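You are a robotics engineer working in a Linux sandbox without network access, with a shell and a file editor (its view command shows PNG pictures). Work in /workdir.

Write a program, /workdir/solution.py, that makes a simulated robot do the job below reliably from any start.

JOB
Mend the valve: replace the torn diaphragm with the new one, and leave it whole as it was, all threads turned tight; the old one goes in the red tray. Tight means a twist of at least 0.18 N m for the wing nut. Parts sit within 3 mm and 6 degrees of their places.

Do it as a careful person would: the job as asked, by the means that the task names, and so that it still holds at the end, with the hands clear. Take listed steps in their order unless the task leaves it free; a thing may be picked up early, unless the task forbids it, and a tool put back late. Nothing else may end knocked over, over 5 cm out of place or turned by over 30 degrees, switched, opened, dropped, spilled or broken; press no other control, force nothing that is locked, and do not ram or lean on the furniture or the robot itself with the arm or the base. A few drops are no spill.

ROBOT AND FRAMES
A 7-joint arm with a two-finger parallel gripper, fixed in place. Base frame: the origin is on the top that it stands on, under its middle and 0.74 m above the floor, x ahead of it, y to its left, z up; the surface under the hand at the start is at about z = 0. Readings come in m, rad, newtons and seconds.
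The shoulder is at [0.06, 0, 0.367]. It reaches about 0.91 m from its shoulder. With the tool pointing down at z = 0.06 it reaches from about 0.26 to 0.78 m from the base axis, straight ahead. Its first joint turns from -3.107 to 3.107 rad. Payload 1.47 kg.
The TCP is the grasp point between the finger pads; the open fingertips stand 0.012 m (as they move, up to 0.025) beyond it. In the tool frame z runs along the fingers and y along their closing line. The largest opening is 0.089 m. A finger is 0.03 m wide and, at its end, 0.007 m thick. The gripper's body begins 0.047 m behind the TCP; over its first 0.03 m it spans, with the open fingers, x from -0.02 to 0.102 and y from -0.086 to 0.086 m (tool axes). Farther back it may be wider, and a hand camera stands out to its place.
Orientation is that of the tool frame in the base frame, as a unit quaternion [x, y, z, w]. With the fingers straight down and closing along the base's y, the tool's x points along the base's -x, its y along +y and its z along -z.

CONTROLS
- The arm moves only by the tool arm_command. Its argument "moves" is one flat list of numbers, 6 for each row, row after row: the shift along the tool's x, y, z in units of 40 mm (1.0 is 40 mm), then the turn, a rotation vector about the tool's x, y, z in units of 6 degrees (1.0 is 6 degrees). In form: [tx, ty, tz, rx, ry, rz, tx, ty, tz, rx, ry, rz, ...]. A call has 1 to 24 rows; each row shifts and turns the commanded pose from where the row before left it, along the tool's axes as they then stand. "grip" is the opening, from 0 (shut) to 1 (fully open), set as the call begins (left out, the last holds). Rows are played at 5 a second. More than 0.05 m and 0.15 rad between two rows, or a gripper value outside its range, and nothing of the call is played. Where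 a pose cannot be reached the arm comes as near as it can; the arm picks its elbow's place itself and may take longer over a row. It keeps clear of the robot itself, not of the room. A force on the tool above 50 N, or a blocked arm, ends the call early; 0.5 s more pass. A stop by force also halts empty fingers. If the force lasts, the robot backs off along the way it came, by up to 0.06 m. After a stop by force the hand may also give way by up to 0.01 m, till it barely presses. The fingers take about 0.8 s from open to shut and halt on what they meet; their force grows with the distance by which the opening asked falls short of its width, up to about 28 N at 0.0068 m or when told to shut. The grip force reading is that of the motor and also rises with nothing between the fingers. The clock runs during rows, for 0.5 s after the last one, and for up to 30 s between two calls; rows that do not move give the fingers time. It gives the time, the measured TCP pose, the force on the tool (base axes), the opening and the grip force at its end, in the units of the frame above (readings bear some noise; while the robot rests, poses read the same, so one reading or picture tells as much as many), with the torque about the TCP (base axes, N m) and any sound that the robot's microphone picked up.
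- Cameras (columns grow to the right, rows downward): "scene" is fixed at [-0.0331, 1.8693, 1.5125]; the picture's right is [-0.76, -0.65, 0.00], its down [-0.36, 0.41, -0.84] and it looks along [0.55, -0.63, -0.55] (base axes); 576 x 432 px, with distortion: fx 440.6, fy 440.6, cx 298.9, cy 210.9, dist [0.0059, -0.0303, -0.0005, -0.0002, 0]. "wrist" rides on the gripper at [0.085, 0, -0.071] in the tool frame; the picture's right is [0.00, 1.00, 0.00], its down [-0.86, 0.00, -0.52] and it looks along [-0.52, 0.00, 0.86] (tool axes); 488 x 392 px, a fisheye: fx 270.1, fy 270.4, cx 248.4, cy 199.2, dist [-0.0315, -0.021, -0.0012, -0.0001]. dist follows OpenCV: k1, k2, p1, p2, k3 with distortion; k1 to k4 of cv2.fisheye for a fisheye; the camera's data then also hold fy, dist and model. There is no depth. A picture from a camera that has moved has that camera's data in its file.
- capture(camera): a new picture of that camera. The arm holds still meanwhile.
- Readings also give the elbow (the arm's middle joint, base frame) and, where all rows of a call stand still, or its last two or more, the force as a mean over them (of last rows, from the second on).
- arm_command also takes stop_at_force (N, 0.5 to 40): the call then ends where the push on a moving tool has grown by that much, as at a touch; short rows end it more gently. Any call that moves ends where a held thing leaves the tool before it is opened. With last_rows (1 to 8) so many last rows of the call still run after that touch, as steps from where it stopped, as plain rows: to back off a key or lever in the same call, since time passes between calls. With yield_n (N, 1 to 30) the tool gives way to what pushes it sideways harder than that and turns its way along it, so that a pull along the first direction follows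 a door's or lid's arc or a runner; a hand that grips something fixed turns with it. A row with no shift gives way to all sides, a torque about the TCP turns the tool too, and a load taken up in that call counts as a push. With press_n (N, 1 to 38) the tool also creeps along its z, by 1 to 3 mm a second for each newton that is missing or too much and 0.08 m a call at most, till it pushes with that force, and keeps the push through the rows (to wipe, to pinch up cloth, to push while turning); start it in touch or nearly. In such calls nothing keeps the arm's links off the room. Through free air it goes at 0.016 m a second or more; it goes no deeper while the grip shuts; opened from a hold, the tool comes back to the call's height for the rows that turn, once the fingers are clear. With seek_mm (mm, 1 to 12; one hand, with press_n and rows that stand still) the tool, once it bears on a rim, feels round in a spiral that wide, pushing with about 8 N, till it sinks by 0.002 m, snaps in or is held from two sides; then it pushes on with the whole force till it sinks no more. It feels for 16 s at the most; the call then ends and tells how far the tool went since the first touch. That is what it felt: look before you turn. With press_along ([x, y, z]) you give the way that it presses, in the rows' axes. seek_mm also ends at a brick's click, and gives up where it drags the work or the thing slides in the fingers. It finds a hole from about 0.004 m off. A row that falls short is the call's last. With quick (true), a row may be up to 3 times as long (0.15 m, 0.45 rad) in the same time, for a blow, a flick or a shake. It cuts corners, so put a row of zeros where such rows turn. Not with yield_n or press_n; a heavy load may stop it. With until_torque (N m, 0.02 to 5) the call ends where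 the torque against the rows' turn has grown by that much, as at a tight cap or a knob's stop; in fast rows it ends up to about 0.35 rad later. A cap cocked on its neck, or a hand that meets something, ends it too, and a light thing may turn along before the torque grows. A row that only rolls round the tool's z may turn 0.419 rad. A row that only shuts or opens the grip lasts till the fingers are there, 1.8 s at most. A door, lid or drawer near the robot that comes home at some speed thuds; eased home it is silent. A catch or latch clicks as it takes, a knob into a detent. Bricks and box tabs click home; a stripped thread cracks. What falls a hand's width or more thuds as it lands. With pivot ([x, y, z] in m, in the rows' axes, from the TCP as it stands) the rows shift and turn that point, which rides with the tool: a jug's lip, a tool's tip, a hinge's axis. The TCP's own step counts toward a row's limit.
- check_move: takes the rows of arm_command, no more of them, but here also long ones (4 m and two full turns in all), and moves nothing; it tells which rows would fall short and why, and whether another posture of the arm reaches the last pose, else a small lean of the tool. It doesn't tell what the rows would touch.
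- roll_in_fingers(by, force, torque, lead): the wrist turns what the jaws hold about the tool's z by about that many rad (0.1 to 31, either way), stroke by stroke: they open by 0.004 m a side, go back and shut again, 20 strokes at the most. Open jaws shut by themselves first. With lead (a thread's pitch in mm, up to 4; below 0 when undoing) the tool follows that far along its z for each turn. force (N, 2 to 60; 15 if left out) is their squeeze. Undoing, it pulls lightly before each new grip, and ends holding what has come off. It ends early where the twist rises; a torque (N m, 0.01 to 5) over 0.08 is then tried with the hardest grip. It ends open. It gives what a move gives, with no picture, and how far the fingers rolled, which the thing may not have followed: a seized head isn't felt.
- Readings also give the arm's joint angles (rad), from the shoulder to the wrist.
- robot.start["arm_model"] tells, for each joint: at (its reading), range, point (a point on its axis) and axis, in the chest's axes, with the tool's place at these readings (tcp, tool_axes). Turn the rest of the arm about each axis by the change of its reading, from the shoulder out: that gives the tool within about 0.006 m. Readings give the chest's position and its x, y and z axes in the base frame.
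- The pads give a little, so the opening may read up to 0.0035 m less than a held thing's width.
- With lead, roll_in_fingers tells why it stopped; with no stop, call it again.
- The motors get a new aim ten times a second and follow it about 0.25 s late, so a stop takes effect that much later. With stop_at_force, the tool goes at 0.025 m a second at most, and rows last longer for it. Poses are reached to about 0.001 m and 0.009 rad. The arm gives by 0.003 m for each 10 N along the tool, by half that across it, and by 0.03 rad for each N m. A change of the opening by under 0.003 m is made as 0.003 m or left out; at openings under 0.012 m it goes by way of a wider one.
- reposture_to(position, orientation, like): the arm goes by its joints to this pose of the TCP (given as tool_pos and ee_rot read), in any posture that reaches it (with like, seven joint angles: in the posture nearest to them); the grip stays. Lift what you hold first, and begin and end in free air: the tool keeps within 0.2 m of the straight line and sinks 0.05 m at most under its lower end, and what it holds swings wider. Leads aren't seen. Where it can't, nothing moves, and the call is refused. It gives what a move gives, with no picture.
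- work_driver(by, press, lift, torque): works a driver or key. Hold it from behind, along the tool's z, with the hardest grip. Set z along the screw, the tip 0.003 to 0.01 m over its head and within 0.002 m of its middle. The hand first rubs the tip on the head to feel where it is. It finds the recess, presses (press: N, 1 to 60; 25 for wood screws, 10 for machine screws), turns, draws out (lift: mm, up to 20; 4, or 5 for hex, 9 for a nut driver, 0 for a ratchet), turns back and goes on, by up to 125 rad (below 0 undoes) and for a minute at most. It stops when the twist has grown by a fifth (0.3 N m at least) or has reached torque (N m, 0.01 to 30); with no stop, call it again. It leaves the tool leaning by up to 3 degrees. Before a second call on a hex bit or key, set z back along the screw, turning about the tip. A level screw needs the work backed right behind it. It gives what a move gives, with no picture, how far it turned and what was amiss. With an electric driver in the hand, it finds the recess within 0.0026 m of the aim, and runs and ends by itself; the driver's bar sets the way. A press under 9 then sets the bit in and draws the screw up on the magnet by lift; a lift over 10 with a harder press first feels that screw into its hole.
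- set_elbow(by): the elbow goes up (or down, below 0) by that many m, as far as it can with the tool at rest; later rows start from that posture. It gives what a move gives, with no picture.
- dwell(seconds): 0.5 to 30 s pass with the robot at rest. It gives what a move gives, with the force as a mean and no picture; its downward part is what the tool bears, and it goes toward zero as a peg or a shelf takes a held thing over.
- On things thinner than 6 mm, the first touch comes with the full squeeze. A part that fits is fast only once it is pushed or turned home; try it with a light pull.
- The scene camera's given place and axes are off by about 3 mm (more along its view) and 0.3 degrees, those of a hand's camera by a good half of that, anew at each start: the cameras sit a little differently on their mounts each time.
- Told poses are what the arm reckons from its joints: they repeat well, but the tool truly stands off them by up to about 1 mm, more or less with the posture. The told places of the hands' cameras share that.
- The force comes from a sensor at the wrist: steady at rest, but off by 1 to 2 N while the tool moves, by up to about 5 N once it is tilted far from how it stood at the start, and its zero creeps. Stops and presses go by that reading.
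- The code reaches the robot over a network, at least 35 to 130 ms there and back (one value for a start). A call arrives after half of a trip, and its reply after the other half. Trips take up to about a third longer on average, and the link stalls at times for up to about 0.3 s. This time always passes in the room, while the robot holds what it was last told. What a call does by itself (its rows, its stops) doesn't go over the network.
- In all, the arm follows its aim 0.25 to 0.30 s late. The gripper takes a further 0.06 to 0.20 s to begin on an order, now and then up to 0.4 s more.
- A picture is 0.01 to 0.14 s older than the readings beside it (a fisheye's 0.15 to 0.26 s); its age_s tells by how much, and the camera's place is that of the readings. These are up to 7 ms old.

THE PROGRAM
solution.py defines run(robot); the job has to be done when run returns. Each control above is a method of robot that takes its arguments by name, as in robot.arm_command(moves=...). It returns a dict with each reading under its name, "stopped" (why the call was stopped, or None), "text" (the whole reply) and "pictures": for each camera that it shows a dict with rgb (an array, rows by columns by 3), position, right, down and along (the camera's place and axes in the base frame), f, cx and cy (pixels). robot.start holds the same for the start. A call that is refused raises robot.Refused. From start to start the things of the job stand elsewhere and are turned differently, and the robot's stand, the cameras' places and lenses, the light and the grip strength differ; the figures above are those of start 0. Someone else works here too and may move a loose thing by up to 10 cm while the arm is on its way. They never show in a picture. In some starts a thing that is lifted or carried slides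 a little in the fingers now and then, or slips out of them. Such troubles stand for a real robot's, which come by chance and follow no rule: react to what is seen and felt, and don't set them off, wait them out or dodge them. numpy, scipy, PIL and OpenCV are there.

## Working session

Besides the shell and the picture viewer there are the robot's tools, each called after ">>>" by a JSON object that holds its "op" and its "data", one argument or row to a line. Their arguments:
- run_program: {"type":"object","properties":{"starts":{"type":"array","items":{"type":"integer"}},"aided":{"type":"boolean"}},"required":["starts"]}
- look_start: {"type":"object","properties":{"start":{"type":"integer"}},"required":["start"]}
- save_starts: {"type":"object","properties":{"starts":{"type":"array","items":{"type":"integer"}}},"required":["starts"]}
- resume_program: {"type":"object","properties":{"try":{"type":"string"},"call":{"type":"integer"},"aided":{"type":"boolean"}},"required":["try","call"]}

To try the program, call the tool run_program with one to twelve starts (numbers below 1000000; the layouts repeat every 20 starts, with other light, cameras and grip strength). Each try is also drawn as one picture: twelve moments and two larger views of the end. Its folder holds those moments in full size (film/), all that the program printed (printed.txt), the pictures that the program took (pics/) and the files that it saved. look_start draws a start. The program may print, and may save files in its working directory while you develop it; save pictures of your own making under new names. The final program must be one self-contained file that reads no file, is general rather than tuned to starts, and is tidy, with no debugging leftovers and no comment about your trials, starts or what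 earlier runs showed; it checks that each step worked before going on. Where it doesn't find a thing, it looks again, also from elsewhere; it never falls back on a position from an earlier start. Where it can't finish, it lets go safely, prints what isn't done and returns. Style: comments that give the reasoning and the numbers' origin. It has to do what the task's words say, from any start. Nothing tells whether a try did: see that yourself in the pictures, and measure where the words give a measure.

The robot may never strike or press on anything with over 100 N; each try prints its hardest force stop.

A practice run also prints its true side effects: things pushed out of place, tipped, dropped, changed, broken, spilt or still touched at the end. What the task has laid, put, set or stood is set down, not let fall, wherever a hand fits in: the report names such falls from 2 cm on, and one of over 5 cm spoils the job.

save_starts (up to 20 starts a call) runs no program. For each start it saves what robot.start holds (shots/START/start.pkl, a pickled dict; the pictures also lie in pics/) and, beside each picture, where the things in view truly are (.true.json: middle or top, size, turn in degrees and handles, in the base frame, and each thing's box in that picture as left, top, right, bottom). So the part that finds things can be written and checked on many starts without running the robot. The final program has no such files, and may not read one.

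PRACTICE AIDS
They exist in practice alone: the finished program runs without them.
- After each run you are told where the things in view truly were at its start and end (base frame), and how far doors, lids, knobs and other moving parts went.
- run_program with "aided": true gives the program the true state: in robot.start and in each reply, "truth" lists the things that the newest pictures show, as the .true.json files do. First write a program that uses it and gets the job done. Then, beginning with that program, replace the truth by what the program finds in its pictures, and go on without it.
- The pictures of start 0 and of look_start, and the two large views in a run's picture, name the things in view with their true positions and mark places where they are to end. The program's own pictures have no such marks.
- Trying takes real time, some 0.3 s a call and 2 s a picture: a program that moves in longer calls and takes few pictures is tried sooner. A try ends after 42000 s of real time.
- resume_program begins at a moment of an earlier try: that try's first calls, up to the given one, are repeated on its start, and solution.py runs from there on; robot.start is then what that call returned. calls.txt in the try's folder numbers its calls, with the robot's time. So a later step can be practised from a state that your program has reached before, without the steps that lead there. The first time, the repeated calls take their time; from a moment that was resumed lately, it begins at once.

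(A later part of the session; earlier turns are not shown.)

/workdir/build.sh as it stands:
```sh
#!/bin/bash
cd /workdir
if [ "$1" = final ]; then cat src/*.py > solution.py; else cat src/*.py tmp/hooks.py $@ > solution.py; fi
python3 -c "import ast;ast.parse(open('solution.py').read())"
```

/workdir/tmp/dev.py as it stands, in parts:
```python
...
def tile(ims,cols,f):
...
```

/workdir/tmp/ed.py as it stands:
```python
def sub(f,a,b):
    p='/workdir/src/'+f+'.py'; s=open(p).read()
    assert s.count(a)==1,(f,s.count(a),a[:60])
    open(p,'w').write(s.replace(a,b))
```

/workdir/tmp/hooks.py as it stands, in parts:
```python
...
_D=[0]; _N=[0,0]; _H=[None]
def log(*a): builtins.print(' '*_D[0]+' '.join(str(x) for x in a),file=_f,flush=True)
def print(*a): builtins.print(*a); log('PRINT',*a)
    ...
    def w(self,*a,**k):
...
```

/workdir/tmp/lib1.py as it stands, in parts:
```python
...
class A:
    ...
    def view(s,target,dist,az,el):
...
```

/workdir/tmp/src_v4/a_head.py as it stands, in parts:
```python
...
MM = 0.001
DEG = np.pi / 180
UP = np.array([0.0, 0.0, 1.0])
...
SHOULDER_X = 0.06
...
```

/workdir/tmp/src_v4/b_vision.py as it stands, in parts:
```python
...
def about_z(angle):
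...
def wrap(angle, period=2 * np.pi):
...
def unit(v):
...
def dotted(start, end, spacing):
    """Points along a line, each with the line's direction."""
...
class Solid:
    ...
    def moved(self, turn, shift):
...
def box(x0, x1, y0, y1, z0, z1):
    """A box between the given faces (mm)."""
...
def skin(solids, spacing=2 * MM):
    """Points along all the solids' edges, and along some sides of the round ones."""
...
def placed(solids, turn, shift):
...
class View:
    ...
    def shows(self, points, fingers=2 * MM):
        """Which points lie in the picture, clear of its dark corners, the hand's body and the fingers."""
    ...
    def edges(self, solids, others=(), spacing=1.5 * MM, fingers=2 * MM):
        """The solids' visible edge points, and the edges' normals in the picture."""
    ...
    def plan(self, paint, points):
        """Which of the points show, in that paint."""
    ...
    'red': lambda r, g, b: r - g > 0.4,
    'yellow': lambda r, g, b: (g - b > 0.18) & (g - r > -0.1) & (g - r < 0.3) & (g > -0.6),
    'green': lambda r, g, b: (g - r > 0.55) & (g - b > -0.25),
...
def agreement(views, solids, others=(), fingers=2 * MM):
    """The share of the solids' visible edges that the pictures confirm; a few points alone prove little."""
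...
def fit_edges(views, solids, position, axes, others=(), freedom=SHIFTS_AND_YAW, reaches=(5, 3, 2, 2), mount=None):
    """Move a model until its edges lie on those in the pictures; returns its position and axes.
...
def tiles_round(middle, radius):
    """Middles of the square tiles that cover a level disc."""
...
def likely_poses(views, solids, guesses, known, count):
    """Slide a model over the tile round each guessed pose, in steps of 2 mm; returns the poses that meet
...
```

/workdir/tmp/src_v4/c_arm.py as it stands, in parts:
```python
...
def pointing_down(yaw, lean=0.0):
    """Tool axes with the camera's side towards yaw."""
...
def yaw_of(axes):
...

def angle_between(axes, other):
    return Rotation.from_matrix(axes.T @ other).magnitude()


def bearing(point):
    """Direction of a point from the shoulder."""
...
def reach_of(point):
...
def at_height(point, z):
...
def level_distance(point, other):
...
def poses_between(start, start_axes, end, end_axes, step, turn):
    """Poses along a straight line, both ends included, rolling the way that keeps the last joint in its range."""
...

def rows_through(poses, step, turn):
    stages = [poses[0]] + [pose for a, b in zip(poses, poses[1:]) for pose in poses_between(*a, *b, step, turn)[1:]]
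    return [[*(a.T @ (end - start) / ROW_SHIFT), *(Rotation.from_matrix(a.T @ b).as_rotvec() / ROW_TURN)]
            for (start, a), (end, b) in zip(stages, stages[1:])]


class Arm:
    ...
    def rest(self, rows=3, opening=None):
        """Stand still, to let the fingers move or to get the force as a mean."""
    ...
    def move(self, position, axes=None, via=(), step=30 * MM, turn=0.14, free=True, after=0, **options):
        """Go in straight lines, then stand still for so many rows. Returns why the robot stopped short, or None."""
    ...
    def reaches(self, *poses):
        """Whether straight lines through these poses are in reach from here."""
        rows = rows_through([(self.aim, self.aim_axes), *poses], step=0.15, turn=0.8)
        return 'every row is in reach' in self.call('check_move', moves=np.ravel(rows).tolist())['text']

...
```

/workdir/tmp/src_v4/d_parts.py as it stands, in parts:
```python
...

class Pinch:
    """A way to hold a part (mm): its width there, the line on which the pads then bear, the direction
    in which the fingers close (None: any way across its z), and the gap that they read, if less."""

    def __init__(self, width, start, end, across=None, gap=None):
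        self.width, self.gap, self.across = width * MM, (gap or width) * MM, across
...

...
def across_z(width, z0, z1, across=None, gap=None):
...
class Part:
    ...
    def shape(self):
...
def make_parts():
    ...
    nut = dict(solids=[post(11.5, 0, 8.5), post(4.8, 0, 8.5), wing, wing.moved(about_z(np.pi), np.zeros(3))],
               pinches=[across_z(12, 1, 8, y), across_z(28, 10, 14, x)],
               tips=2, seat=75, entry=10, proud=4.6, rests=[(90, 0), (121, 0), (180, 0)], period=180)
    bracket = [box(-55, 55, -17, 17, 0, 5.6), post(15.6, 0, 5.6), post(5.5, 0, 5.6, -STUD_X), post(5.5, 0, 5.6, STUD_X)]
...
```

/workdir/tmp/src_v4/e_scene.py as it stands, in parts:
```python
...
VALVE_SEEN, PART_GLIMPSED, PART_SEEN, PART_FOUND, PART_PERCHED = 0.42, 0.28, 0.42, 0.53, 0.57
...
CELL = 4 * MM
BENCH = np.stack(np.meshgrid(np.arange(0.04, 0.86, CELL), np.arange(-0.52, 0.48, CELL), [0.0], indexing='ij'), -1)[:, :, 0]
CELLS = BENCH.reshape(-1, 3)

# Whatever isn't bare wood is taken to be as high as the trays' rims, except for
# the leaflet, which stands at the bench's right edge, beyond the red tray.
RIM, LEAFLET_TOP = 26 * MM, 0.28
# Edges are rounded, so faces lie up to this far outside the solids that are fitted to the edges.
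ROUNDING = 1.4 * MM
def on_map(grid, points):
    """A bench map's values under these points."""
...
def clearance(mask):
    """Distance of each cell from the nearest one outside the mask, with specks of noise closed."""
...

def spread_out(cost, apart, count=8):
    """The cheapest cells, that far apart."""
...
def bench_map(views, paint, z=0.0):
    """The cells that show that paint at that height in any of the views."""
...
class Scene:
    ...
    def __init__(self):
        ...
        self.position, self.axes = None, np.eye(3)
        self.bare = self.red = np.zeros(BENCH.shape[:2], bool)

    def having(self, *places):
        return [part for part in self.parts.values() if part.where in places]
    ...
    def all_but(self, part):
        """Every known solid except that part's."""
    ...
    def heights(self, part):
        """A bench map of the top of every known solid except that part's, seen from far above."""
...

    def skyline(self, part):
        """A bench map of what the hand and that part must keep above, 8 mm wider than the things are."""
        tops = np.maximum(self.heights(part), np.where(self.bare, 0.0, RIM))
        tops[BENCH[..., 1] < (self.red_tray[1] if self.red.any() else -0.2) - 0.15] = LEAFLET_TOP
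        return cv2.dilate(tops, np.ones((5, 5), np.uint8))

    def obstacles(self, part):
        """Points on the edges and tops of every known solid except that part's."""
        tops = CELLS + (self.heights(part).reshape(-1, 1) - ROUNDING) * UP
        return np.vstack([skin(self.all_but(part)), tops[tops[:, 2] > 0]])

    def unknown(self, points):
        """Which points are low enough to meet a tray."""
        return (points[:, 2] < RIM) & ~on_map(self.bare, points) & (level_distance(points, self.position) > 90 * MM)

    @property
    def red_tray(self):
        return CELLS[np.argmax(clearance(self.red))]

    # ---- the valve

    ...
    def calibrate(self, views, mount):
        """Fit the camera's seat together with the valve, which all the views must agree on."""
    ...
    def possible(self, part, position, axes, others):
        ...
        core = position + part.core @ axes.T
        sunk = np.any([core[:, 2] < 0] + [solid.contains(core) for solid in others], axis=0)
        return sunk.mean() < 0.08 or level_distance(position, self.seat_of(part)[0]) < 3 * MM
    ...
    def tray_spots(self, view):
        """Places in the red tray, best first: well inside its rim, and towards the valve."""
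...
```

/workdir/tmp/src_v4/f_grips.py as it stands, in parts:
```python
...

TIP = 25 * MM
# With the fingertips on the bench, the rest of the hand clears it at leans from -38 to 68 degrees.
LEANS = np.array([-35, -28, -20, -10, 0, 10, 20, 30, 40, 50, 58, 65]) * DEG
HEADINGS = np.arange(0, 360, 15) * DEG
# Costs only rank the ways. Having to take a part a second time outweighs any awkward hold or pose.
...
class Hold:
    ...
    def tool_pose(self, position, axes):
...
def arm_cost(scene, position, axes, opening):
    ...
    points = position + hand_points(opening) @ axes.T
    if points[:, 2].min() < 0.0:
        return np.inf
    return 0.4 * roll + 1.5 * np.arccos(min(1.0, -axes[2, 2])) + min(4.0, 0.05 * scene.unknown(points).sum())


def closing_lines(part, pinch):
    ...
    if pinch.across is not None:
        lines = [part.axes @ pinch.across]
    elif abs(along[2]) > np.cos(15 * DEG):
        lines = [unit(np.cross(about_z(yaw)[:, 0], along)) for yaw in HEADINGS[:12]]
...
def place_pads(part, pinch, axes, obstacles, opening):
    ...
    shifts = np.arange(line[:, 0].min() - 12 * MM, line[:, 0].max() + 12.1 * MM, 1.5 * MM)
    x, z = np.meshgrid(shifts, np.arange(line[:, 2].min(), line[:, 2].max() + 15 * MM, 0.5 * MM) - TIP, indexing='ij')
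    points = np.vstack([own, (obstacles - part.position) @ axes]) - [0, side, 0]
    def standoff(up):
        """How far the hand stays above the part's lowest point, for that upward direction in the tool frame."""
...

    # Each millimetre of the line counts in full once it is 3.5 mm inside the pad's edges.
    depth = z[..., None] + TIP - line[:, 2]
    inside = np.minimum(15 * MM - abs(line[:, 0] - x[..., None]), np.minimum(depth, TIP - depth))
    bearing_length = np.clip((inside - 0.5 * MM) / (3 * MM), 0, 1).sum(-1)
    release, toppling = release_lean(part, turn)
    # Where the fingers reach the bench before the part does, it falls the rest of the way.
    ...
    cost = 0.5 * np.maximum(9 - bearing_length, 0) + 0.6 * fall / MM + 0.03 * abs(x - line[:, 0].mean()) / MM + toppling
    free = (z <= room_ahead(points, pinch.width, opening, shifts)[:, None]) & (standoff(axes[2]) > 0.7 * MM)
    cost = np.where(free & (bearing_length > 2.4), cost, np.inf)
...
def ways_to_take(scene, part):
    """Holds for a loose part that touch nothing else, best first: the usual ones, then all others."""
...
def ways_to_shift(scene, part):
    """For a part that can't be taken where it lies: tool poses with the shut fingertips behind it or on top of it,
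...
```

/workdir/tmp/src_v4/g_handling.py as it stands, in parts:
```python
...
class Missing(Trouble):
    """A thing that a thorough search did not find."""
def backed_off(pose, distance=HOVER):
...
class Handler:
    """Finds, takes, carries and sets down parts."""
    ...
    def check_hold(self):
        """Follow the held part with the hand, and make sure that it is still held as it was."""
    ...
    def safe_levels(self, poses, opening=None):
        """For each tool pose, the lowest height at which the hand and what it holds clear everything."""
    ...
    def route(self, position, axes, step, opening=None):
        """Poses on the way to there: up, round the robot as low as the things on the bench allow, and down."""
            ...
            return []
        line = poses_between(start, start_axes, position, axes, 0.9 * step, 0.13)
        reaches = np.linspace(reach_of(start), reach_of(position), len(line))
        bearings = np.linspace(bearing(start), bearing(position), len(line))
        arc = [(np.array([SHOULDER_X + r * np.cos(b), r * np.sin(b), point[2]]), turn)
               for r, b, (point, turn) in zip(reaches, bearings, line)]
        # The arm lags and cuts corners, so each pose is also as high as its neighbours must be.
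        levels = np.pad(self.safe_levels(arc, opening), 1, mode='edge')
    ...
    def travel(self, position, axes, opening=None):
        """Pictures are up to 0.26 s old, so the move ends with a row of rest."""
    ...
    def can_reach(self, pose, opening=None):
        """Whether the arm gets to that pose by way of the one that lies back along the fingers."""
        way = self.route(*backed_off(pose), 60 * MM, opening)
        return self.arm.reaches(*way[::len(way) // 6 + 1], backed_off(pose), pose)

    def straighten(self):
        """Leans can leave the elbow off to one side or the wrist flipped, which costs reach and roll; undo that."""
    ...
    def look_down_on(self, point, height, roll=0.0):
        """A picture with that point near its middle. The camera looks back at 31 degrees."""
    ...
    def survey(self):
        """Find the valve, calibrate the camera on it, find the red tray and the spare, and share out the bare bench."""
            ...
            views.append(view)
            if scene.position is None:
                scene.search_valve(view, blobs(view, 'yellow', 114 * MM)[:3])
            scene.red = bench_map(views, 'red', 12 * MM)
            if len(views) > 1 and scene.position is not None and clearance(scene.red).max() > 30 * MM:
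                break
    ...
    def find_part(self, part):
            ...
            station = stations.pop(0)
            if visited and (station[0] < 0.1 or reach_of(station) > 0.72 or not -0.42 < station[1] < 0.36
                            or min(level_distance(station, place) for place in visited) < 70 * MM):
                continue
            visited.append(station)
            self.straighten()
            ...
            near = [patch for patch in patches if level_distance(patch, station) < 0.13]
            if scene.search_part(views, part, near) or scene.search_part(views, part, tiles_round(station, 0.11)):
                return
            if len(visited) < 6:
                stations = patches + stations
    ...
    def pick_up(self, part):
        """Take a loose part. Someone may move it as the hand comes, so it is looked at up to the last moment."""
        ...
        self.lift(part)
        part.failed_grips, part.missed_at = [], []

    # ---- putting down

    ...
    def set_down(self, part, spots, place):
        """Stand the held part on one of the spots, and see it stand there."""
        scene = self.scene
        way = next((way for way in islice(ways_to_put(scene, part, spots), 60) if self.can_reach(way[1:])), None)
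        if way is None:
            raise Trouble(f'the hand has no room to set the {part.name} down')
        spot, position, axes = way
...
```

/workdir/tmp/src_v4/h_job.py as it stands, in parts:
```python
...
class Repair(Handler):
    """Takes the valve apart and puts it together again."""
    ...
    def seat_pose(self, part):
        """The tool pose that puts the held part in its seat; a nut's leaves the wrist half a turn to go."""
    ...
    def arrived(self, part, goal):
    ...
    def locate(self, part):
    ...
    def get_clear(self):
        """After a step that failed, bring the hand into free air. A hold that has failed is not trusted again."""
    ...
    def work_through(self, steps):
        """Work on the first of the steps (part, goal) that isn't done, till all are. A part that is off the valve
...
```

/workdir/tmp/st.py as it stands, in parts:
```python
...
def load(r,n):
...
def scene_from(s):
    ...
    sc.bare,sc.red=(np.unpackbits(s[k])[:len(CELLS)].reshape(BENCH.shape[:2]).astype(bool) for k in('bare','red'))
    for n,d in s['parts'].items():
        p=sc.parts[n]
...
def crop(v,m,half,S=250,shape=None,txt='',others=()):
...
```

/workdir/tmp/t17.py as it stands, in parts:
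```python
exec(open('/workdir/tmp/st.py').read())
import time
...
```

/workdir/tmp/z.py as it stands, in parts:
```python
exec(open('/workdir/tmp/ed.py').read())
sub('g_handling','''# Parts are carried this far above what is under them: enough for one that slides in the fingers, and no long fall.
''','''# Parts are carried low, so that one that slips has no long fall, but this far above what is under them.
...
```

```bash
cd /workdir && python3 - <<'E'
exec(open('tmp/ed.py').read())
# --- leaflet slope
sub('e_scene','''# Whatever isn't bare wood is taken to be as high as the trays' rims, except for
# the leaflet, which stands at the bench's right edge, beyond the red tray.
RIM, LEAFLET_TOP = 26 * MM, 0.28
''','''# Whatever isn't bare wood is taken to be as high as the trays' rims.
RIM = 26 * MM
''')
sub('e_scene','''        self.bare = self.red = np.zeros(BENCH.shape[:2], bool)
''','''        self.bare = self.red = np.zeros(BENCH.shape[:2], bool)
        self.leaflet_foot, self.rims = None, []
''')
sub('e_scene','''    def skyline(self, part):
        """A bench map of what the hand and that part must keep above, 8 mm wider than the things are."""
        tops = np.maximum(self.heights(part), np.where(self.bare, 0.0, RIM))
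        tops[BENCH[..., 1] < (self.red_tray[1] if self.red.any() else -0.2) - 0.15] = LEAFLET_TOP
        return cv2.dilate(tops, np.ones((5, 5), np.uint8))

    def obstacles(self, part):
        """Points on the edges and tops of every known solid except that part's."""
        tops = CELLS + (self.heights(part).reshape(-1, 1) - ROUNDING) * UP
        return np.vstack([skin(self.all_but(part)), tops[tops[:, 2] > 0]])

    def unknown(self, points):
        """Which points are low enough to meet a tray."""
        return (points[:, 2] < RIM) & ~on_map(self.bare, points) & (level_distance(points, self.position) > 90 * MM)

    @property
    def red_tray(self):
        return CELLS[np.argmax(clearance(self.red))]
''','''    def ground(self, points):
        """The height of the bench under these points, or of the leaflet: that stands
        along the bench's right edge, leans back at 63 degrees and is 0.27 m high."""
        return np.clip(2 * (self.leaflet_foot - points[..., 1]), 0, 0.27)

    def skyline(self, part):
        """A bench map of what the hand and that part must keep above, 8 mm wider than the things are."""
        tops = np.max([self.heights(part), self.ground(BENCH), np.where(self.bare, 0.0, RIM)], axis=0)
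        return cv2.dilate(tops, np.ones((5, 5), np.uint8))

    def obstacles(self, part):
        """Points on the edges and tops of every known solid except that part's, and on the trays' rims."""
        tops = CELLS + (self.heights(part).reshape(-1, 1) - ROUNDING) * UP
        return np.vstack([skin(self.all_but(part) + self.rims), tops[tops[:, 2] > 0]])

    def unknown(self, points):
        """Which points are low enough to meet a tray."""
        return (points[:, 2] < RIM) & ~on_map(self.bare, points) & (level_distance(points, self.position) > 90 * MM)

    @property
    def red_tray(self):
        return CELLS[np.argmax(clearance(self.red))]

    def find_rims(self, views, part):
        """Note the trays in or next to which a part lies."""
        others, self.rims = self.all_but(None), []
        guesses = [(middle, about_z(yaw * DEG))
                   for middle in tiles_round(at_height(part.middle, 0), 0.1) for yaw in range(0, 180, 9)]
        for tray in TRAYS:
            poses = [fit_edges(views, tray, *pose, others) for pose in likely_poses(views, tray, guesses, others, 4)]
            shapes = [placed(tray, axes, position) for position, axes in poses]
            self.rims += next((shape for shape in shapes if agreement(views, shape, others) > VALVE_SEEN), [])
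''')
sub('e_scene','''sunk = np.any([core[:, 2] < 0] + ''','''sunk = np.any([core[:, 2] < self.ground(core)] + ''')
sub('d_parts','''

class Pinch:''','''# The red and the white tray, each with its hollow.
TRAYS = [[box(-70, 70, -60, 60, 0, 25), box(-67, 67, -57, 57, 4, 25)],
         [box(-55, 55, -50, 50, 0, 12), box(-52, 52, -47, 47, 4, 12)]]


class Pinch:''')
sub('f_grips','''    if points[:, 2].min() < 0.0:
        return np.inf
    return 0.4 * roll + 1.5 * np.arccos(min(1.0, -axes[2, 2])) + min(4.0, 0.05 * scene.unknown(points).sum())
''','''    if (points[:, 2] < scene.ground(points) - GRAZE).any():
        return np.inf
    lean = np.arccos(min(1.0, -axes[2, 2]))
    return (3 if is_steep(axes) else 0.4) * roll + 1.5 * lean + min(4.0, 0.05 * scene.unknown(points).sum())
''')
sub('g_handling','''        if scene.position is None:
            raise Missing('the valve is not to be seen')
        self.calibrate()
''','''        if scene.position is None or not scene.red.any():
            raise Missing(f'the {"valve" if scene.position is None else "red tray"} is not to be seen')
        # The leaflet stands 60 mm beyond the red tray's right rim, give or take 15 mm at its ends.
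        scene.leaflet_foot = scene.red_tray[1] - 105 * MM
        self.calibrate()
''')
sub('g_handling','''            if visited and (station[0] < 0.1 or reach_of(station) > 0.72 or not -0.42 < station[1] < 0.36
                            or min(level_distance(station, place) for place in visited) < 70 * MM):
                continue
''','''            station[1] = max(station[1], scene.leaflet_foot + 40 * MM)
            if visited and (station[0] < 0.1 or station[1] > 0.36 or reach_of(station) > 0.72
                            or min(level_distance(station, place) for place in visited) < 70 * MM):
                continue
''')
sub('g_handling','''tiles_round(station, 0.11)):
                return
''','''tiles_round(station, 0.11)):
                return scene.find_rims(views, part)
''')
sub('g_handling','''        part.failed_grips, part.missed_at = [], []

    # ---- putting down''','''        part.failed_grips, part.missed_at, scene.rims = [], [], []

    # ---- putting down''')
sub('g_handling','''        scene = self.scene
        middle = scene.red_tray if scene.red.any() else scene.position
        for roll in (0, 50, -50):
            spots = scene.tray_spots(self.look_down_on(middle, 0.16''','''        scene = self.scene
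        for roll in (0, 50, -50):
            spots = scene.tray_spots(self.look_down_on(scene.red_tray, 0.16''')
# --- steep leans
sub('c_arm','''def angle_between(axes, other):''','''def is_steep(axes):
    """Whether the tool leans past the line of the forearm. If it rolls meanwhile, the wrist or the elbow swings round."""
    return axes[2, 0] > np.sin(35 * DEG)


def angle_between(axes, other):''')
sub('c_arm','''def rows_through(poses''','''def poses_round(start, start_axes, end, end_axes, step, turn):
    """The same, but on an arc round the robot."""
    line = poses_between(start, start_axes, end, end_axes, step, turn)
    reaches, bearings = (np.linspace(measure(start), measure(end), len(line)) for measure in (reach_of, bearing))
    return [(np.array([SHOULDER_X + r * np.cos(b), r * np.sin(b), point[2]]), axes)
            for r, b, (point, axes) in zip(reaches, bearings, line)]


def rows_through(poses''')
sub('c_arm','step=0.15, turn=0.8)','step=0.3, turn=1.2)')
sub('g_handling','''        line = poses_between(start, start_axes, position, axes, 0.9 * step, 0.13)
        reaches = np.linspace(reach_of(start), reach_of(position), len(line))
        bearings = np.linspace(bearing(start), bearing(position), len(line))
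        arc = [(np.array([SHOULDER_X + r * np.cos(b), r * np.sin(b), point[2]]), turn)
               for r, b, (point, turn) in zip(reaches, bearings, line)]
''','''        stages = [(start, start_axes), (position, axes)]
        # A steep lean is taken up and given up on the spot.
        stages[1:1] = [(point, pointing_down(yaw_of(turn))) for point, turn in stages if is_steep(turn)]
        arc = [pose for a, b in zip(stages, stages[1:]) for pose in poses_round(*a, *b, 0.9 * step, 0.13)]
''')
sub('g_handling','''        """Whether the arm gets to that pose by way of the one that lies back along the fingers."""
        way = self.route(*backed_off(pose), 60 * MM, opening)
        return self.arm.reaches(*way[::len(way) // 6 + 1], backed_off(pose), pose)
''','''        """Whether the arm gets to that pose by way of the one that lies back along the fingers, and up again."""
        hover = backed_off(pose)
        way = self.route(*hover, 60 * MM, opening)
        return self.arm.reaches(*way[::len(way) // 12 + 1], hover, pose, hover, (at_height(hover[0], 0.22), hover[1]))
''')
sub('e_scene','def spread_out(cost, apart, count=8):','def spread_out(cost, apart, count=16):')
# --- nut on its side
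sub('d_parts','''rests=[(90, 0), (121, 0), (180, 0)], period=180)''','''rests=[(90, -19), (90, 19), (121, 0), (180, 0)], period=180)''')
sub('d_parts','across_z(28, 10, 14, x)','across_z(28, 9, 15, x)')
sub('f_grips','''TIP = 25 * MM
''','''TIP = 25 * MM
# To get hold of what lies flat on the bench, the fingertips may aim this far into it: that makes 3 N.
GRAZE = 1 * MM
''')
sub('f_grips','''        lines = [part.axes @ pinch.across]
''','''        # Level fingers get nearer to the bench, and may do for a part that lies a little askew.
        line = part.axes @ pinch.across
        lines = [line] + [unit(at_height(line, 0))] * bool(0.03 < abs(line[2]) < 0.4)
''')
sub('f_grips','''    # Each millimetre of the line counts in full once it is 3.5 mm inside the pad's edges.
    depth = z[..., None] + TIP - line[:, 2]
    inside = np.minimum(15 * MM - abs(line[:, 0] - x[..., None]), np.minimum(depth, TIP - depth))
    bearing_length = np.clip((inside - 0.5 * MM) / (3 * MM), 0, 1).sum(-1)
''','''    # Each millimetre of the line counts in full once it is 3.5 mm inside the edges of both pads.
    askew = 0.0 if pinch.across is None else abs(turn[2] @ pinch.across) * pinch.width / 2
    depth = z[..., None] + TIP - line[:, 2]
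    inside = np.minimum(15 * MM - abs(line[:, 0] - x[..., None]), np.minimum(depth, TIP - depth) - askew)
    bearing_length = np.clip((inside - 0.5 * MM) / (3 * MM), 0, 1).sum(-1)
''')
sub('f_grips','(standoff(axes[2]) > 0.7 * MM)','(standoff(axes[2]) > -GRAZE)')
sub('f_grips','line[:, 2].max() + 15 * MM, 0.5 * MM)','line[:, 2].max() + 15 * MM, 0.4 * MM)')
E
cat tmp/dev.py | head -30
python3 - <<'E'
import re
s=open('/workdir/tmp/st.py').read()
if 'leaflet_foot' not in s:
    s=s.replace("    for n,d in s['parts'].items():","    sc.leaflet_foot=sc.red_tray[1]-0.105\n    for n,d in s['parts'].items():",1)
    open('/workdir/tmp/st.py','w').write(s)
E
time python3 tmp/t17.py
```

```text
import pickle,glob,sys
exec(''.join(open(f).read() for f in sorted(glob.glob('/workdir/src/*.py'))))
np.set_printoptions(precision=3,suppress=True,linewidth=200)
from scipy.optimize import least_squares
def draw(v,pts,sc=3,crop=None,col=(0,255,0),im=None):
    if im is None: im=cv2.resize(v.picture['rgb'][:,:,::-1].copy(),None,fx=sc,fy=sc,interpolation=cv2.INTER_CUBIC)
    for u in v.project(pts):
        cv2.circle(im,tuple(np.round((u+0.5)*sc-0.5).astype(int)),1,col,-1)
    return im
def tile(ims,cols,f):
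    ims=list(ims)
    while len(ims)%cols: ims.append(ims[0]*0)
    cv2.imwrite(f,np.vstack([np.hstack(ims[i:i+cols]) for i in range(0,len(ims),cols)]))
cap       90 p0 pick-20 r-87 put65>5 n60 | p0 pick-20 r0 put65>5 n44 | p0 pick-20 r87 put65>5 n60 | p0 pick9 r-2 put-35>-45 n42
cap      180 p0 pick-28 r-13 put62>90 n60 | p0 pick-28 r-13 put62>90 n60 | p0 pick-28 r-13 put62>90 n60 | p0 pick-28 r-13 put62>90 n60
coil      90 p1 pick-28 r88 put62>0 n60 | p1 pick-28 r0 put62>-0 n38 | p1 pick-28 r88 put62>-0 n60 | p1 pick-28 r0 put62>0 n36
coil      90 p1 pick-26 r77 put62>0 n44 | p1 pick-19 r9 put58>12 n24 | p1 pick-19 r96 put58>12 n52 | p1 pick-19 r-9 put58>12 n24
coil      90 p1 pick-35 r84 put55>0 n26 | p1 pick-35 r0 put55>0 n14 | p1 pick-35 r84 put55>0 n26 | p1 pick-35 r0 put55>0 n14
first wi  90 p1 pick0 r-89 put65>25 n12 | p1 pick-0 r0 put65>25 n2 | p1 pick0 r89 put65>25 n12 | p1 pick-0 r-0 put0>-90 n2
first wi  90 p1 pick0 r-89 put65>25 n12 | p1 pick0 r0 put65>25 n2 | p1 pick0 r89 put65>25 n12 | p1 pick-0 r-0 put0>-90 n2
first wi 121 p1 pick-35 r-89 put58>28 n42 | p1 pick-28 r0 put65>28 n14 | p1 pick-28 r89 put65>28 n40 | p1 pick-0 r-0 put-31>-90 n14
bonnet   107 p0 pick-28 r-88 put65>14 n60 | p0 pick-28 r0 put65>14 n60 | p0 pick-35 r87 put65>7 n60 | p0 pick50 r-0 put-35>-22 n60
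bonnet    90 p0 pick-28 r-87 put62>-0 n60 | p0 pick-28 r0 put62>-0 n60 | p0 pick-28 r87 put62>-0 n60 | p0 pick50 r-0 put-35>-5 n60
plunger   90 p0 pick-20 r-88 put65>5 n28 | p0 pick-20 r0 put65>5 n10 | p0 pick-20 r-88 put65>5 n28 | p0 pick-20 r0 put65>5 n10
new diap 110 p0 pick10 r92 put10>-110 n24 | p0 pick-10 r0 put65>35 n12 | p0 pick-10 r88 put65>35 n25 | p0 pick0 r0 put0>-110 n7
new diap 180 none | none | none | none
torn dia 110 p0 pick10 r92 put10>-110 n15 | p0 pick-10 r0 put65>35 n10 | p0 pick-10 r88 put65>35 n17 | p0 pick0 r0 put0>-110 n4
torn dia 180 none | none | none | none
real	0m52.121s
user	0m49.448s
sys	0m2.796s
```

```bash
cd /workdir && cat > tmp/t20.py <<'E'
exec(open('/workdir/tmp/st.py').read())
import time
def test(r,ns,name):
    ds=[load(r,n) for n in ns]; sc=scene_from(load(r,ns[-1]+1)); P=sc.parts[name]; vs=[d['view'] for d in ds]; t0=time.time()
    P.where='loose'; sc.find_rims(vs,P)
    T={t['name']:t for d in ds for t in d['truth'] or [] if 'tray' in t['name'] or 'scrap' in t['name']}
    out=[]
    for k in range(0,len(sc.rims),2):
        s=sc.rims[k]; t=T.get('scrap' if s.half>.01 else 'white spares tray')
        out.append('%s %s yaw %.0f ag %.2f'%('red' if s.half>.01 else 'white',(s.middle-t.get('centre',t.get('top')))[:2]*1e3 if t else s.middle,np.degrees(wrap(yaw_of(s.axes)-(t['yaw']*DEG if t else 0),np.pi)),agreement(vs,sc.rims[k:k+2],sc.all_but(None))))
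    h=next(ways_to_take(sc,P),None)
    print(r,ns[0],name[:9],out,'%.0fs'%(time.time()-t0),h and (h.usual,np.round(np.degrees([yaw_of(h.tool_pose(P.position,P.axes)[1]),np.arcsin(h.tool_pose(P.position,P.axes)[1][2,0])])),round(h.opening,3)),flush=True)
    return sc,P
np.set_printoptions(precision=1)
sc,P=test('029_start44',(34,35,36),'torn diaphragm'); print(ways_to_shift(sc,P)[0][2:])
test('029_start44',(68,69,70),'new diaphragm')
test('029_start44',(123,124,125),'first wing nut')
for r in sorted(glob.glob('runs/027_*')):
    r=r[5:]
    m=re.findall(r'p(\d+) search_part\(new diaphragm:lost\) -> True',open(f'runs/{r}/log.txt').read())
    n=int(m[1]); test(r,(n-2,n-1,n),'new diaphragm')
E
python3 tmp/t20.py
```

```text
029_start44 34 torn diap ['red [ 2.9 -1.9] yaw 0 ag 0.50', 'white [ -17.6 -183.9] yaw 78 ag 0.46'] 6s None
[array([0., 0., 0.]), False]
029_start44 68 new diaph ['white [ 1.3 -0.9] yaw -1 ag 0.57'] 6s (False, array([-15., -10.]), 0.035)
029_start44 123 first win [] 5s (False, array([25.,  0.]), 0.048)
027_start23 26 new diaph ['white [0.6 0.7] yaw -0 ag 0.68'] 6s (False, array([-45., -10.]), 0.035)
027_start25 26 new diaph ['white [0.2 2.2] yaw 0 ag 0.58'] 6s (False, array([-45., -20.]), 0.035)
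027_start26 26 new diaph ['white [ 0.4 -0.3] yaw -0 ag 0.71'] 6s (True, array([-30.,   0.]), 0.037)
027_start28 26 new diaph ['white [-0.5 -0.1] yaw -0 ag 0.63'] 6s (True, array([-30.,   0.]), 0.037)
027_start29 26 new diaph ['red [ 9.1 11.9] yaw -90 ag 0.44', 'white [ 0.4 -0.8] yaw 1 ag 0.59'] 6s (True, array([-30.,   0.]), 0.037)
027_start30 26 new diaph ['white [-0.6  0.2] yaw 1 ag 0.61'] 6s (True, array([-30.,   0.]), 0.037)
027_start31 26 new diaph ['white [-0.2 -0.3] yaw -0 ag 0.59'] 6s (True, array([-15.,   0.]), 0.037)
027_start32 28 new diaph ['white [-2.1  0.5] yaw 0 ag 0.72'] 6s (True, array([-30.,   0.]), 0.037)
027_start33 26 new diaph ['white [ 0.6 -0.6] yaw -1 ag 0.59'] 6s (True, array([-30.,   0.]), 0.037)
027_start35 26 new diaph ['white [2.7 0.4] yaw -1 ag 0.60'] 6s (True, array([-15.,   0.]), 0.037)
027_start36 26 new diaph ['white [-0.2  0.2] yaw 0 ag 0.61'] 7s (False, array([-45., -28.]), 0.035)
027_start39 26 new diaph ['white [-1.5 -0.4] yaw -0 ag 0.68'] 6s (True, array([-15.,   0.]), 0.037)
```

```bash
cd /workdir && cat > tmp/t21.py <<'E'
exec(open('/workdir/tmp/st.py').read())
data={0:[],1:[]}
for r,ns in (('029_start44',(34,35,36,38,39,40,68,69,70)),('027_start29',(24,25,26,23)),('027_start31',(24,25,26,23))):
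    for n in ns:
        d=load(r,n)
        for t in d['truth'] or []:
            if t['name']=='scrap' or 'white' in t['name']:
                data[int('white' in t['name'])].append((d['view'],at_height(t.get('centre',t.get('top')),0),about_z(t['yaw']*DEG)))
for k,(X,Y,H) in enumerate(((70,60,25),(55,50,12))):
    for name,mk,grid in (('outer top',lambda a,b:box(-X-a,X+a,-Y-a,Y+a,b-.01,b),[(a,H+b) for a in range(-7,4) for b in (-3,-2,-1,0,1)]),
                         ('low',lambda a,b:box(-X-a,X+a,-Y-a,Y+a,b-.01,b),[(a,b) for a in range(-10,3) for b in (0,4)])):
        res=[]
        for a,b in grid:
            res.append((np.mean([agreement([v],[mk(a,b).moved(ax,p)]) for v,p,ax in data[k]]),a,b))
        print(k,name,[(round(m,2),a,b) for m,a,b in sorted(res)[::-1][:7]])
ims=[crop(v,p,100,400,placed(TRAYS[k],ax,p)) for k in (0,1) for v,p,ax in data[k][:9:3]]
tile(ims,3,'tmp/a.png')
E
python3 tmp/t21.py
```

```text
0 outer top [(np.float64(0.62), -2, 23), (np.float64(0.61), -1, 23), (np.float64(0.61), -1, 22), (np.float64(0.6), -2, 22), (np.float64(0.59), -2, 24), (np.float64(0.58), -1, 24), (np.float64(0.56), -3, 24)]
0 low [(np.float64(0.51), -3, 0), (np.float64(0.5), -6, 4), (np.float64(0.5), -7, 4), (np.float64(0.49), -4, 0), (np.float64(0.47), -2, 0), (np.float64(0.46), -5, 4), (np.float64(0.45), -5, 0)]
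1 outer top [(np.float64(0.56), 0, 11), (np.float64(0.55), 0, 10), (np.float64(0.55), 1, 9), (np.float64(0.54), 0, 12), (np.float64(0.54), 0, 9), (np.float64(0.54), -1, 10), (np.float64(0.53), -1, 11)]
1 low [(np.float64(0.49), -2, 4), (np.float64(0.49), -4, 4), (np.float64(0.48), -1, 4), (np.float64(0.48), -3, 4), (np.float64(0.48), 1, 4), (np.float64(0.47), 0, 4), (np.float64(0.46), -3, 0)]
```

View /workdir/tmp/a.png

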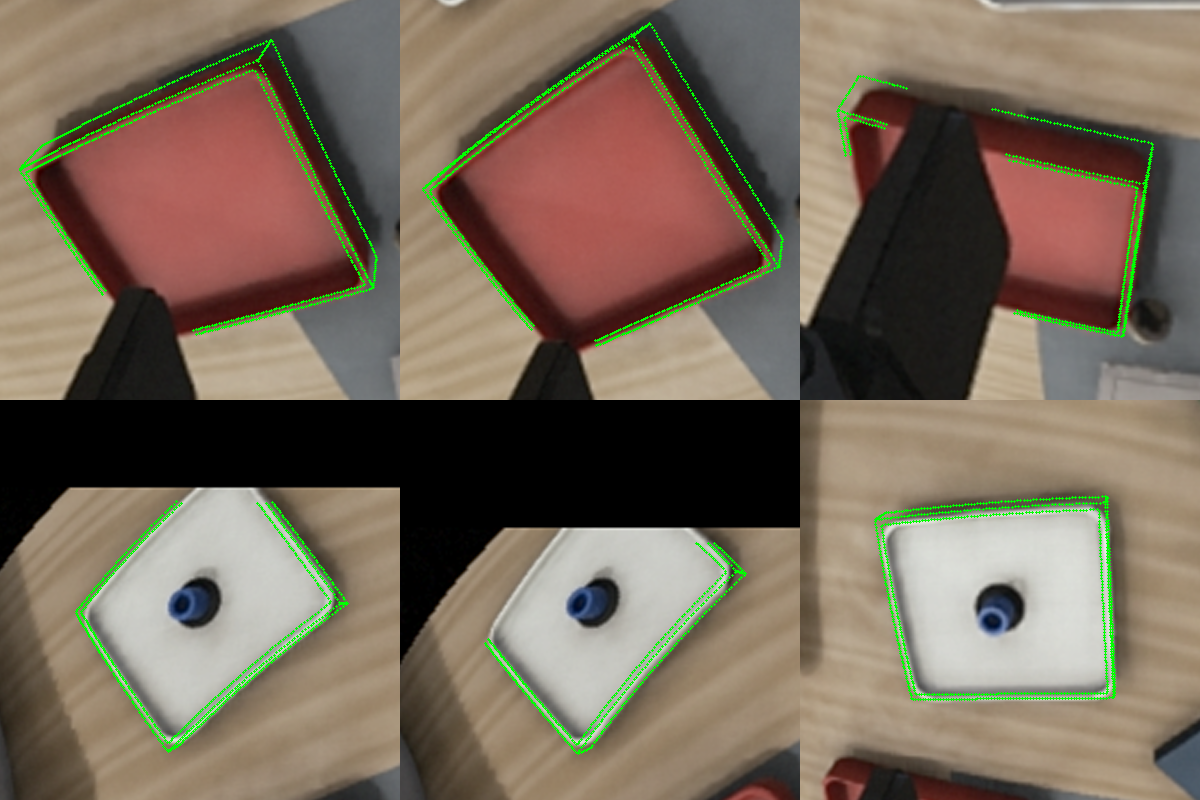

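```bash
cd /workdir && python3 - <<'E'
exec(open('tmp/ed.py').read())
s=open('src/e_scene.py').read()
a=s.index('    def find_rims'); b=s.index('    # ---- the valve')
sub('e_scene',s[a:b],'''    def find_rims(self, views):
        """Note the trays' rims: the outline, at their height, of what has their paint in all the views."""
        self.rims = []
        for paint, z in (('red', 24 * MM), ('white', 11 * MM)):
            points = CELLS + z * UP
            denied = np.any([view.shows(points) & ~view.plan(paint, points) for view in views], axis=0)
            tray = bench_map(views, paint, z) & ~denied.reshape(BENCH.shape[:2])
            for outline in cv2.findContours(tray.astype(np.uint8), cv2.RETR_EXTERNAL, cv2.CHAIN_APPROX_NONE)[0]:
                if (60 * MM) ** 2 < cv2.contourArea(outline) * CELL ** 2 < (150 * MM) ** 2:
                    corners = BENCH[tuple(cv2.convexHull(outline)[:, 0, ::-1].T)] + z * UP
                    self.rims += [dotted(*side, 2 * MM)[:, :3] for side in zip(corners, np.roll(corners, 1, 0))]

''')
sub('e_scene','np.vstack([skin(self.all_but(part) + self.rims), tops[tops[:, 2] > 0]])','np.vstack([skin(self.all_but(part)), tops[tops[:, 2] > 0], *self.rims])')
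sub('g_handling','scene.find_rims(views, part)','scene.find_rims(views)')
sub('d_parts','''# The red and the white tray, each with its hollow.
TRAYS = [[box(-70, 70, -60, 60, 0, 25), box(-67, 67, -57, 57, 4, 25)],
         [box(-55, 55, -50, 50, 0, 12), box(-52, 52, -47, 47, 4, 12)]]
''','')
sub('b_vision',"""    'yellow': lambda""","""    'white': lambda r, g, b: (g > 0.1) & (b - r > 0.22),
    'yellow': lambda""")
E
sed -n 8,22p src/d_parts.py
cat > tmp/t20.py <<'E'
exec(open('/workdir/tmp/st.py').read())
import time
ims=[]
def test(r,ns,name):
    ds=[load(r,n) for n in ns]; sc=scene_from(load(r,ns[-1]+1)); P=sc.parts[name]; vs=[d['view'] for d in ds]; t0=time.time()
    P.where='loose'; sc.find_rims(vs)
    T={t['name']:t for d in ds for t in d['truth'] or [] if 'tray' in t['name'] or 'scrap' in t['name']}
    out=[]; R=np.vstack(sc.rims+[np.zeros((0,3))])
    for z,nm,half in((.024,'scrap',[70,60]),(.011,'white spares tray',[55,50])):
        p=R[abs(R[:,2]-z)<1e-4]; t=T.get(nm)
        if len(p) and t:
            l=(p-t.get('centre',t.get('top')))@about_z(t['yaw']*DEG)*1e3; out.append('%s %s'%(nm[:5],np.percentile((abs(l[:,:2])-half).max(1),[0,10,50,90,100])))
        elif len(p): out.append(nm+'?')
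    h=next(ways_to_take(sc,P),None)
    print(r,ns[0],name[:9],out,h and (h.usual,np.round(np.degrees([yaw_of(h.tool_pose(P.position,P.axes)[1]),np.arcsin(h.tool_pose(P.position,P.axes)[1][2,0])])),round(h.opening,3)),flush=True)
    return sc,P
np.set_printoptions(precision=0)
sc,P=test('029_start44',(34,35,36),'torn diaphragm'); w=ways_to_shift(sc,P)[0]; print(w[2]*1e3,w[3])
test('029_start44',(68,69,70),'new diaphragm')
test('029_start44',(123,124,125),'first wing nut')
for r in sorted(glob.glob('runs/027_*')):
    r=r[5:]
    m=re.findall(r'p(\d+) search_part\(new diaphragm:lost\) -> True',open(f'runs/{r}/log.txt').read())
    n=int(m[1]); test(r,(n-2,n-1,n),'new diaphragm')
E
python3 tmp/t20.py
```

```text
PITCH = 0.8 * MM
TRAY_FLOOR = 4 * MM

# x runs from stud to stud; the thin port and the coil's terminals point to -y.
VALVE_BODY = [
    box(-75, 75, -55, 55, 0, 13.6), post(43, 13.6, 45), box(-53.5, 53.5, -10.5, 10.5, 13.6, 23),
    pipe(14.7, -15, -50.2, 28), pipe(26, 15, 49.2, 29),
    *(post(11, 23, 69, x) for x in (-STUD_X, STUD_X)), *(post(4.6, 69, 85, x) for x in (-STUD_X, STUD_X))]


class Pinch:
    """A way to hold a part (mm): its width there, the line on which the pads then bear, the direction
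    in which the fingers close (None: any way across its z), and the gap that they read, if less."""

    def __init__(self, width, start, end, across=None, gap=None):
029_start44 34 torn diap ['scrap [-7. -5. -3. -0.  1.]', 'white [ -7.   1. 388. 491. 546.]'] (False, array([92., -0.]), 0.035)
[45.  0.  0.] False
029_start44 68 new diaph ['scrap [-7. -5. -1.  1.  2.]', 'white [-13.  -3. 269. 400. 456.]'] (False, array([-15., -10.]), 0.035)
029_start44 123 first win ['scrap [-26. -11.  -4.  32.  34.]', 'white [-17. -15.  -5.   0.   1.]'] (False, array([25.,  0.]), 0.048)
027_start23 26 new diaph ['scrap [-9. -7. -4. -1. -1.]', 'white [-13.  -3. 271. 415. 450.]'] (False, array([-45., -10.]), 0.035)
027_start25 26 new diaph ['scrap [-11.  -4.  -3.  -0.  -0.]', 'white [-17.  -2. 337. 492. 539.]'] (False, array([-45., -20.]), 0.035)
027_start26 26 new diaph ['scrap [-7. -4. -3. -0. -0.]', 'white [-12.  -9. 242. 360. 389.]'] (True, array([-30.,   0.]), 0.037)
027_start28 26 new diaph ['scrap [-7. -4. -3. -1. -0.]', 'white [-12.  -3. 295. 384. 443.]'] (True, array([-30.,   0.]), 0.037)
027_start29 26 new diaph ['scrap [-6. -4. -4. -1. -1.]', 'white [-13.  -8. 307. 434. 470.]'] (True, array([-30.,   0.]), 0.037)
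027_start30 26 new diaph ['scrap [-7. -4. -4. -1. -1.]', 'white [-12.  -4. 267. 369. 415.]'] (True, array([-30.,   0.]), 0.037)
027_start31 26 new diaph ['scrap [-9. -5. -4.  1.  1.]', 'white [ -5.  -1. 311. 437. 450.]'] (True, array([-15.,   0.]), 0.037)
027_start32 28 new diaph ['scrap [-6. -4. -2.  1.  2.]', 'white [-12.  -2. 311. 434. 513.]'] (True, array([-30.,   0.]), 0.037)
027_start33 26 new diaph ['scrap [-10.  -7.  -4.  -1.  -1.]', 'white [-12.  -1. 293. 422. 461.]'] (True, array([-30.,   0.]), 0.037)
027_start35 26 new diaph ['scrap [-9. -6. -3. -1.  0.]', 'white [-13.  -6. 272. 468. 484.]'] (True, array([-15.,   0.]), 0.037)
027_start36 26 new diaph ['scrap [-7. -4. -4. -1. -1.]', 'white [-13.  -3. 268. 354. 403.]'] (False, array([-45., -28.]), 0.035)
027_start39 26 new diaph ['scrap [-8. -5. -4.  1.  1.]', 'white [-12.  -5. 343. 436. 445.]'] (True, array([-15.,   0.]), 0.037)
```

```bash
cd /workdir && nproc && free -g | head -2 && python3 - <<'E'
exec(open('tmp/ed.py').read())
sub('e_scene','''            for outline in cv2.findContours(tray.astype(np.uint8), cv2.RETR_EXTERNAL, cv2.CHAIN_APPROX_NONE)[0]:
''','''            tray = cv2.dilate(tray.astype(np.uint8), np.ones((3, 3), np.uint8))
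            for outline in cv2.findContours(tray, cv2.RETR_EXTERNAL, cv2.CHAIN_APPROX_NONE)[0]:
''')
sub('e_scene','< (150 * MM) ** 2:','< (160 * MM) ** 2:')
E
cat > tmp/x_lab.py <<'E'


# ---- experiment: drop parts again and again near the valve, and see them brought back to their spots
def print(*a): log('PRINT',*a)
_fp=Handler.find_part; _fn=Counter()
class _GiveUp(Exception): pass
def _f2(self,part):
    _fn[part.name]+=1
    if _fn[part.name]>7: raise _GiveUp('too many searches')
    return _fp(self,part)
Handler.find_part=_f2
def _cycle(self,part,rng,over_valve):
    arm,sc=self.arm,self.scene
    for _ in range(3):
        try:
            if self.unsettled: self.get_clear()
            self.straighten()
            if part.where=='lost': self.locate(part)
            self.pick_up(part); break
        except Trouble as e: self.unsettled=True
    if not self.held or not part.hold.usual: return 'skipped'
    try:
        if over_valve:
            position,axes=self.seat_pose(part); position=at_height(position,self.safe_levels([(position,axes)])[0])
            way=self.route(position,axes,20*MM)+[(position,axes)]
            k=max([j for j,(p,a) in enumerate(way) if level_distance(p,position)>rng.uniform(.012,.06)] or [1])
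            arm.move(*way[k-1],way[:k-1],step=20*MM); goal=way[k]
        else:
            goal=(at_height(arm.aim,.075),pointing_down(bearing(arm.aim)+rng.uniform(-2.2,2.2),-rng.uniform(30,38)*DEG))
            self.travel(*goal)
        self.check_hold()
        arm.move(*goal,step=20*MM,opening=part.hold.pinch.width+20*MM,after=2); arm.rest(6,0.0)
        log('DROP',part.name,'at',(arm.position-sc.position)@sc.axes*1000)
        self.check_hold()
    except Trouble: self.unsettled=True
    _fn.clear()
    self.work_through([(part,'bench')])
    return 'ok after %d searches'%_fn[part.name] if self.arrived(part,'bench') else 'FAILED'
def _lab(self):
    sc=self.scene; P=list(sc.parts.values()); self.survey()
    rng=np.random.default_rng(int(abs(sc.position[0])*1e6))
    self.work_through([(p,'bench') for p in P[:_OFF]])
    for k,over in _PLAN:
        try: res=_cycle(self,P[k],rng,over)
        except _GiveUp as e: res='GAVE UP'; _D[0]=0; self.unsettled=True
        log('RESULT',P[k].name,over,res)
        if 'ok' not in res:
            _fn.clear()
            if _fn.setdefault('bad',0) or k!=2 or P[3].where!='valve': break
            self.work_through([(P[3],'bench')]); P[2]=P[3]
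Repair.mend=_lab
_OFF=3; _PLAN=[(2,1),(2,0),(2,1),(2,1),(2,0),(2,1)]
E
./build.sh tmp/x_lab.py
```

```text
2
               total        used        free      shared  buff/cache   available
Mem:               3           0           3           0           0           3
```

>>> {"op": "run_program", "data": {
  "starts": [60,62,66],
  "aided": true
}}

```text
start 60: the program ran to its end; ended at 2113 s after 731 calls; force stops 1, the hardest at 50 N; side effects: none; picture: runs/031_start60/film.png
truly, at the start (base frame, m): fill valve body middle [0.546, -0.027, 0.043], turned 138.0 degrees; new diaphragm middle [0.331, -0.037, 0.013], turned 180.0 degrees; valve bonnet middle [0.546, -0.027, 0.079], turned 138.0 degrees; clamp bracket middle [0.546, -0.027, 0.072], turned 138.0 degrees; solenoid coil middle [0.549, -0.024, 0.09], turned 138.0 degrees; wing nut middle [0.578, -0.056, 0.083], turned 138.0 degrees; wing nut middle [0.514, 0.001, 0.083], turned 138.0 degrees; coil cap middle [0.546, -0.027, 0.112], turned 138.0 degrees; scrap top [0.29, -0.215, 0.004], turned 180.0 degrees; white spares tray middle [0.331, -0.037, 0.006], turned 180.0 degrees
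truly, at the end (base frame, m): fill valve body middle [0.545, -0.028, 0.043], turned 139.0 degrees; new diaphragm middle [0.331, -0.037, 0.013], turned 180.0 degrees; valve bonnet middle [0.545, -0.027, 0.079], turned 139.0 degrees; clamp bracket middle [0.545, -0.027, 0.072], turned 139.0 degrees; solenoid coil middle [0.613, 0.174, 0.015], turned 108.0 degrees; wing nut middle [0.552, 0.242, 0.008], turned -132.0 degrees; wing nut middle [0.368, 0.169, 0.005], turned 153.0 degrees; coil cap middle [0.42, 0.057, 0.006], turned 144.0 degrees; scrap top [0.29, -0.215, 0.004], turned 180.0 degrees

start 62: the program ran to its end; ended at 1289 s after 446 calls; force stops 0; side effects: none; picture: runs/031_start62/film.png
truly, at the start (base frame, m): fill valve body middle [0.435, -0.013, 0.043], turned -173.0 degrees; new diaphragm middle [0.277, 0.0, 0.013], turned 178.0 degrees; valve bonnet middle [0.435, -0.013, 0.079], turned -173.0 degrees; clamp bracket middle [0.435, -0.013, 0.072], turned -173.0 degrees; solenoid coil middle [0.435, -0.008, 0.09], turned -173.0 degrees; wing nut middle [0.478, -0.007, 0.083], turned -173.0 degrees; wing nut middle [0.393, -0.018, 0.083], turned -173.0 degrees; coil cap middle [0.435, -0.013, 0.112], turned -173.0 degrees; scrap top [0.24, -0.165, 0.004], turned 180.0 degrees; valve leaflet middle [0.48, -0.38, 0.133], turned 180.0 degrees; red tray middle [0.24, -0.165, 0.013], turned 180.0 degrees
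truly, at the end (base frame, m): fill valve body middle [0.435, -0.013, 0.043], turned -173.0 degrees; new diaphragm middle [0.277, 0.0, 0.013], turned 178.0 degrees; valve bonnet middle [0.435, -0.013, 0.079], turned -173.0 degrees; clamp bracket middle [0.435, -0.013, 0.072], turned -173.0 degrees; solenoid coil middle [0.572, 0.094, 0.015], turned -80.0 degrees; wing nut middle [0.478, -0.007, 0.083], turned -173.0 degrees; wing nut middle [0.348, 0.213, 0.008], turned 74.0 degrees; coil cap middle [0.397, 0.271, 0.006], turned -51.0 degrees; scrap top [0.24, -0.165, 0.004], turned 180.0 degrees; white spares tray middle [0.277, 0.0, 0.006], turned 178.0 degrees

start 66: the program ran to its end; ended at 1759 s after 608 calls; force stops 0; side effects: none; picture: runs/031_start66/film.png
truly, at the start (base frame, m): fill valve body middle [0.521, -0.079, 0.043], turned 139.0 degrees; new diaphragm middle [0.332, -0.141, 0.013], turned 172.0 degrees; valve bonnet middle [0.521, -0.079, 0.079], turned 139.0 degrees; clamp bracket middle [0.521, -0.079, 0.072], turned 139.0 degrees; solenoid coil middle [0.524, -0.076, 0.09], turned 139.0 degrees; wing nut middle [0.488, -0.051, 0.083], turned 139.0 degrees; coil cap middle [0.521, -0.079, 0.112], turned 139.0 degrees; scrap top [0.29, -0.315, 0.004], turned -180.0 degrees
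truly, at the end (base frame, m): fill valve body middle [0.52, -0.08, 0.043], turned 139.0 degrees; new diaphragm middle [0.332, -0.141, 0.013], turned 172.0 degrees; valve bonnet middle [0.52, -0.079, 0.079], turned 139.0 degrees; clamp bracket middle [0.52, -0.079, 0.072], turned 139.0 degrees; solenoid coil middle [0.382, 0.019, 0.015], turned 79.0 degrees; wing nut middle [0.609, 0.14, 0.008], turned 176.0 degrees; wing nut middle [0.344, -0.037, 0.006], turned 28.0 degrees; coil cap middle [0.433, -0.197, 0.006], turned 62.0 degrees
```

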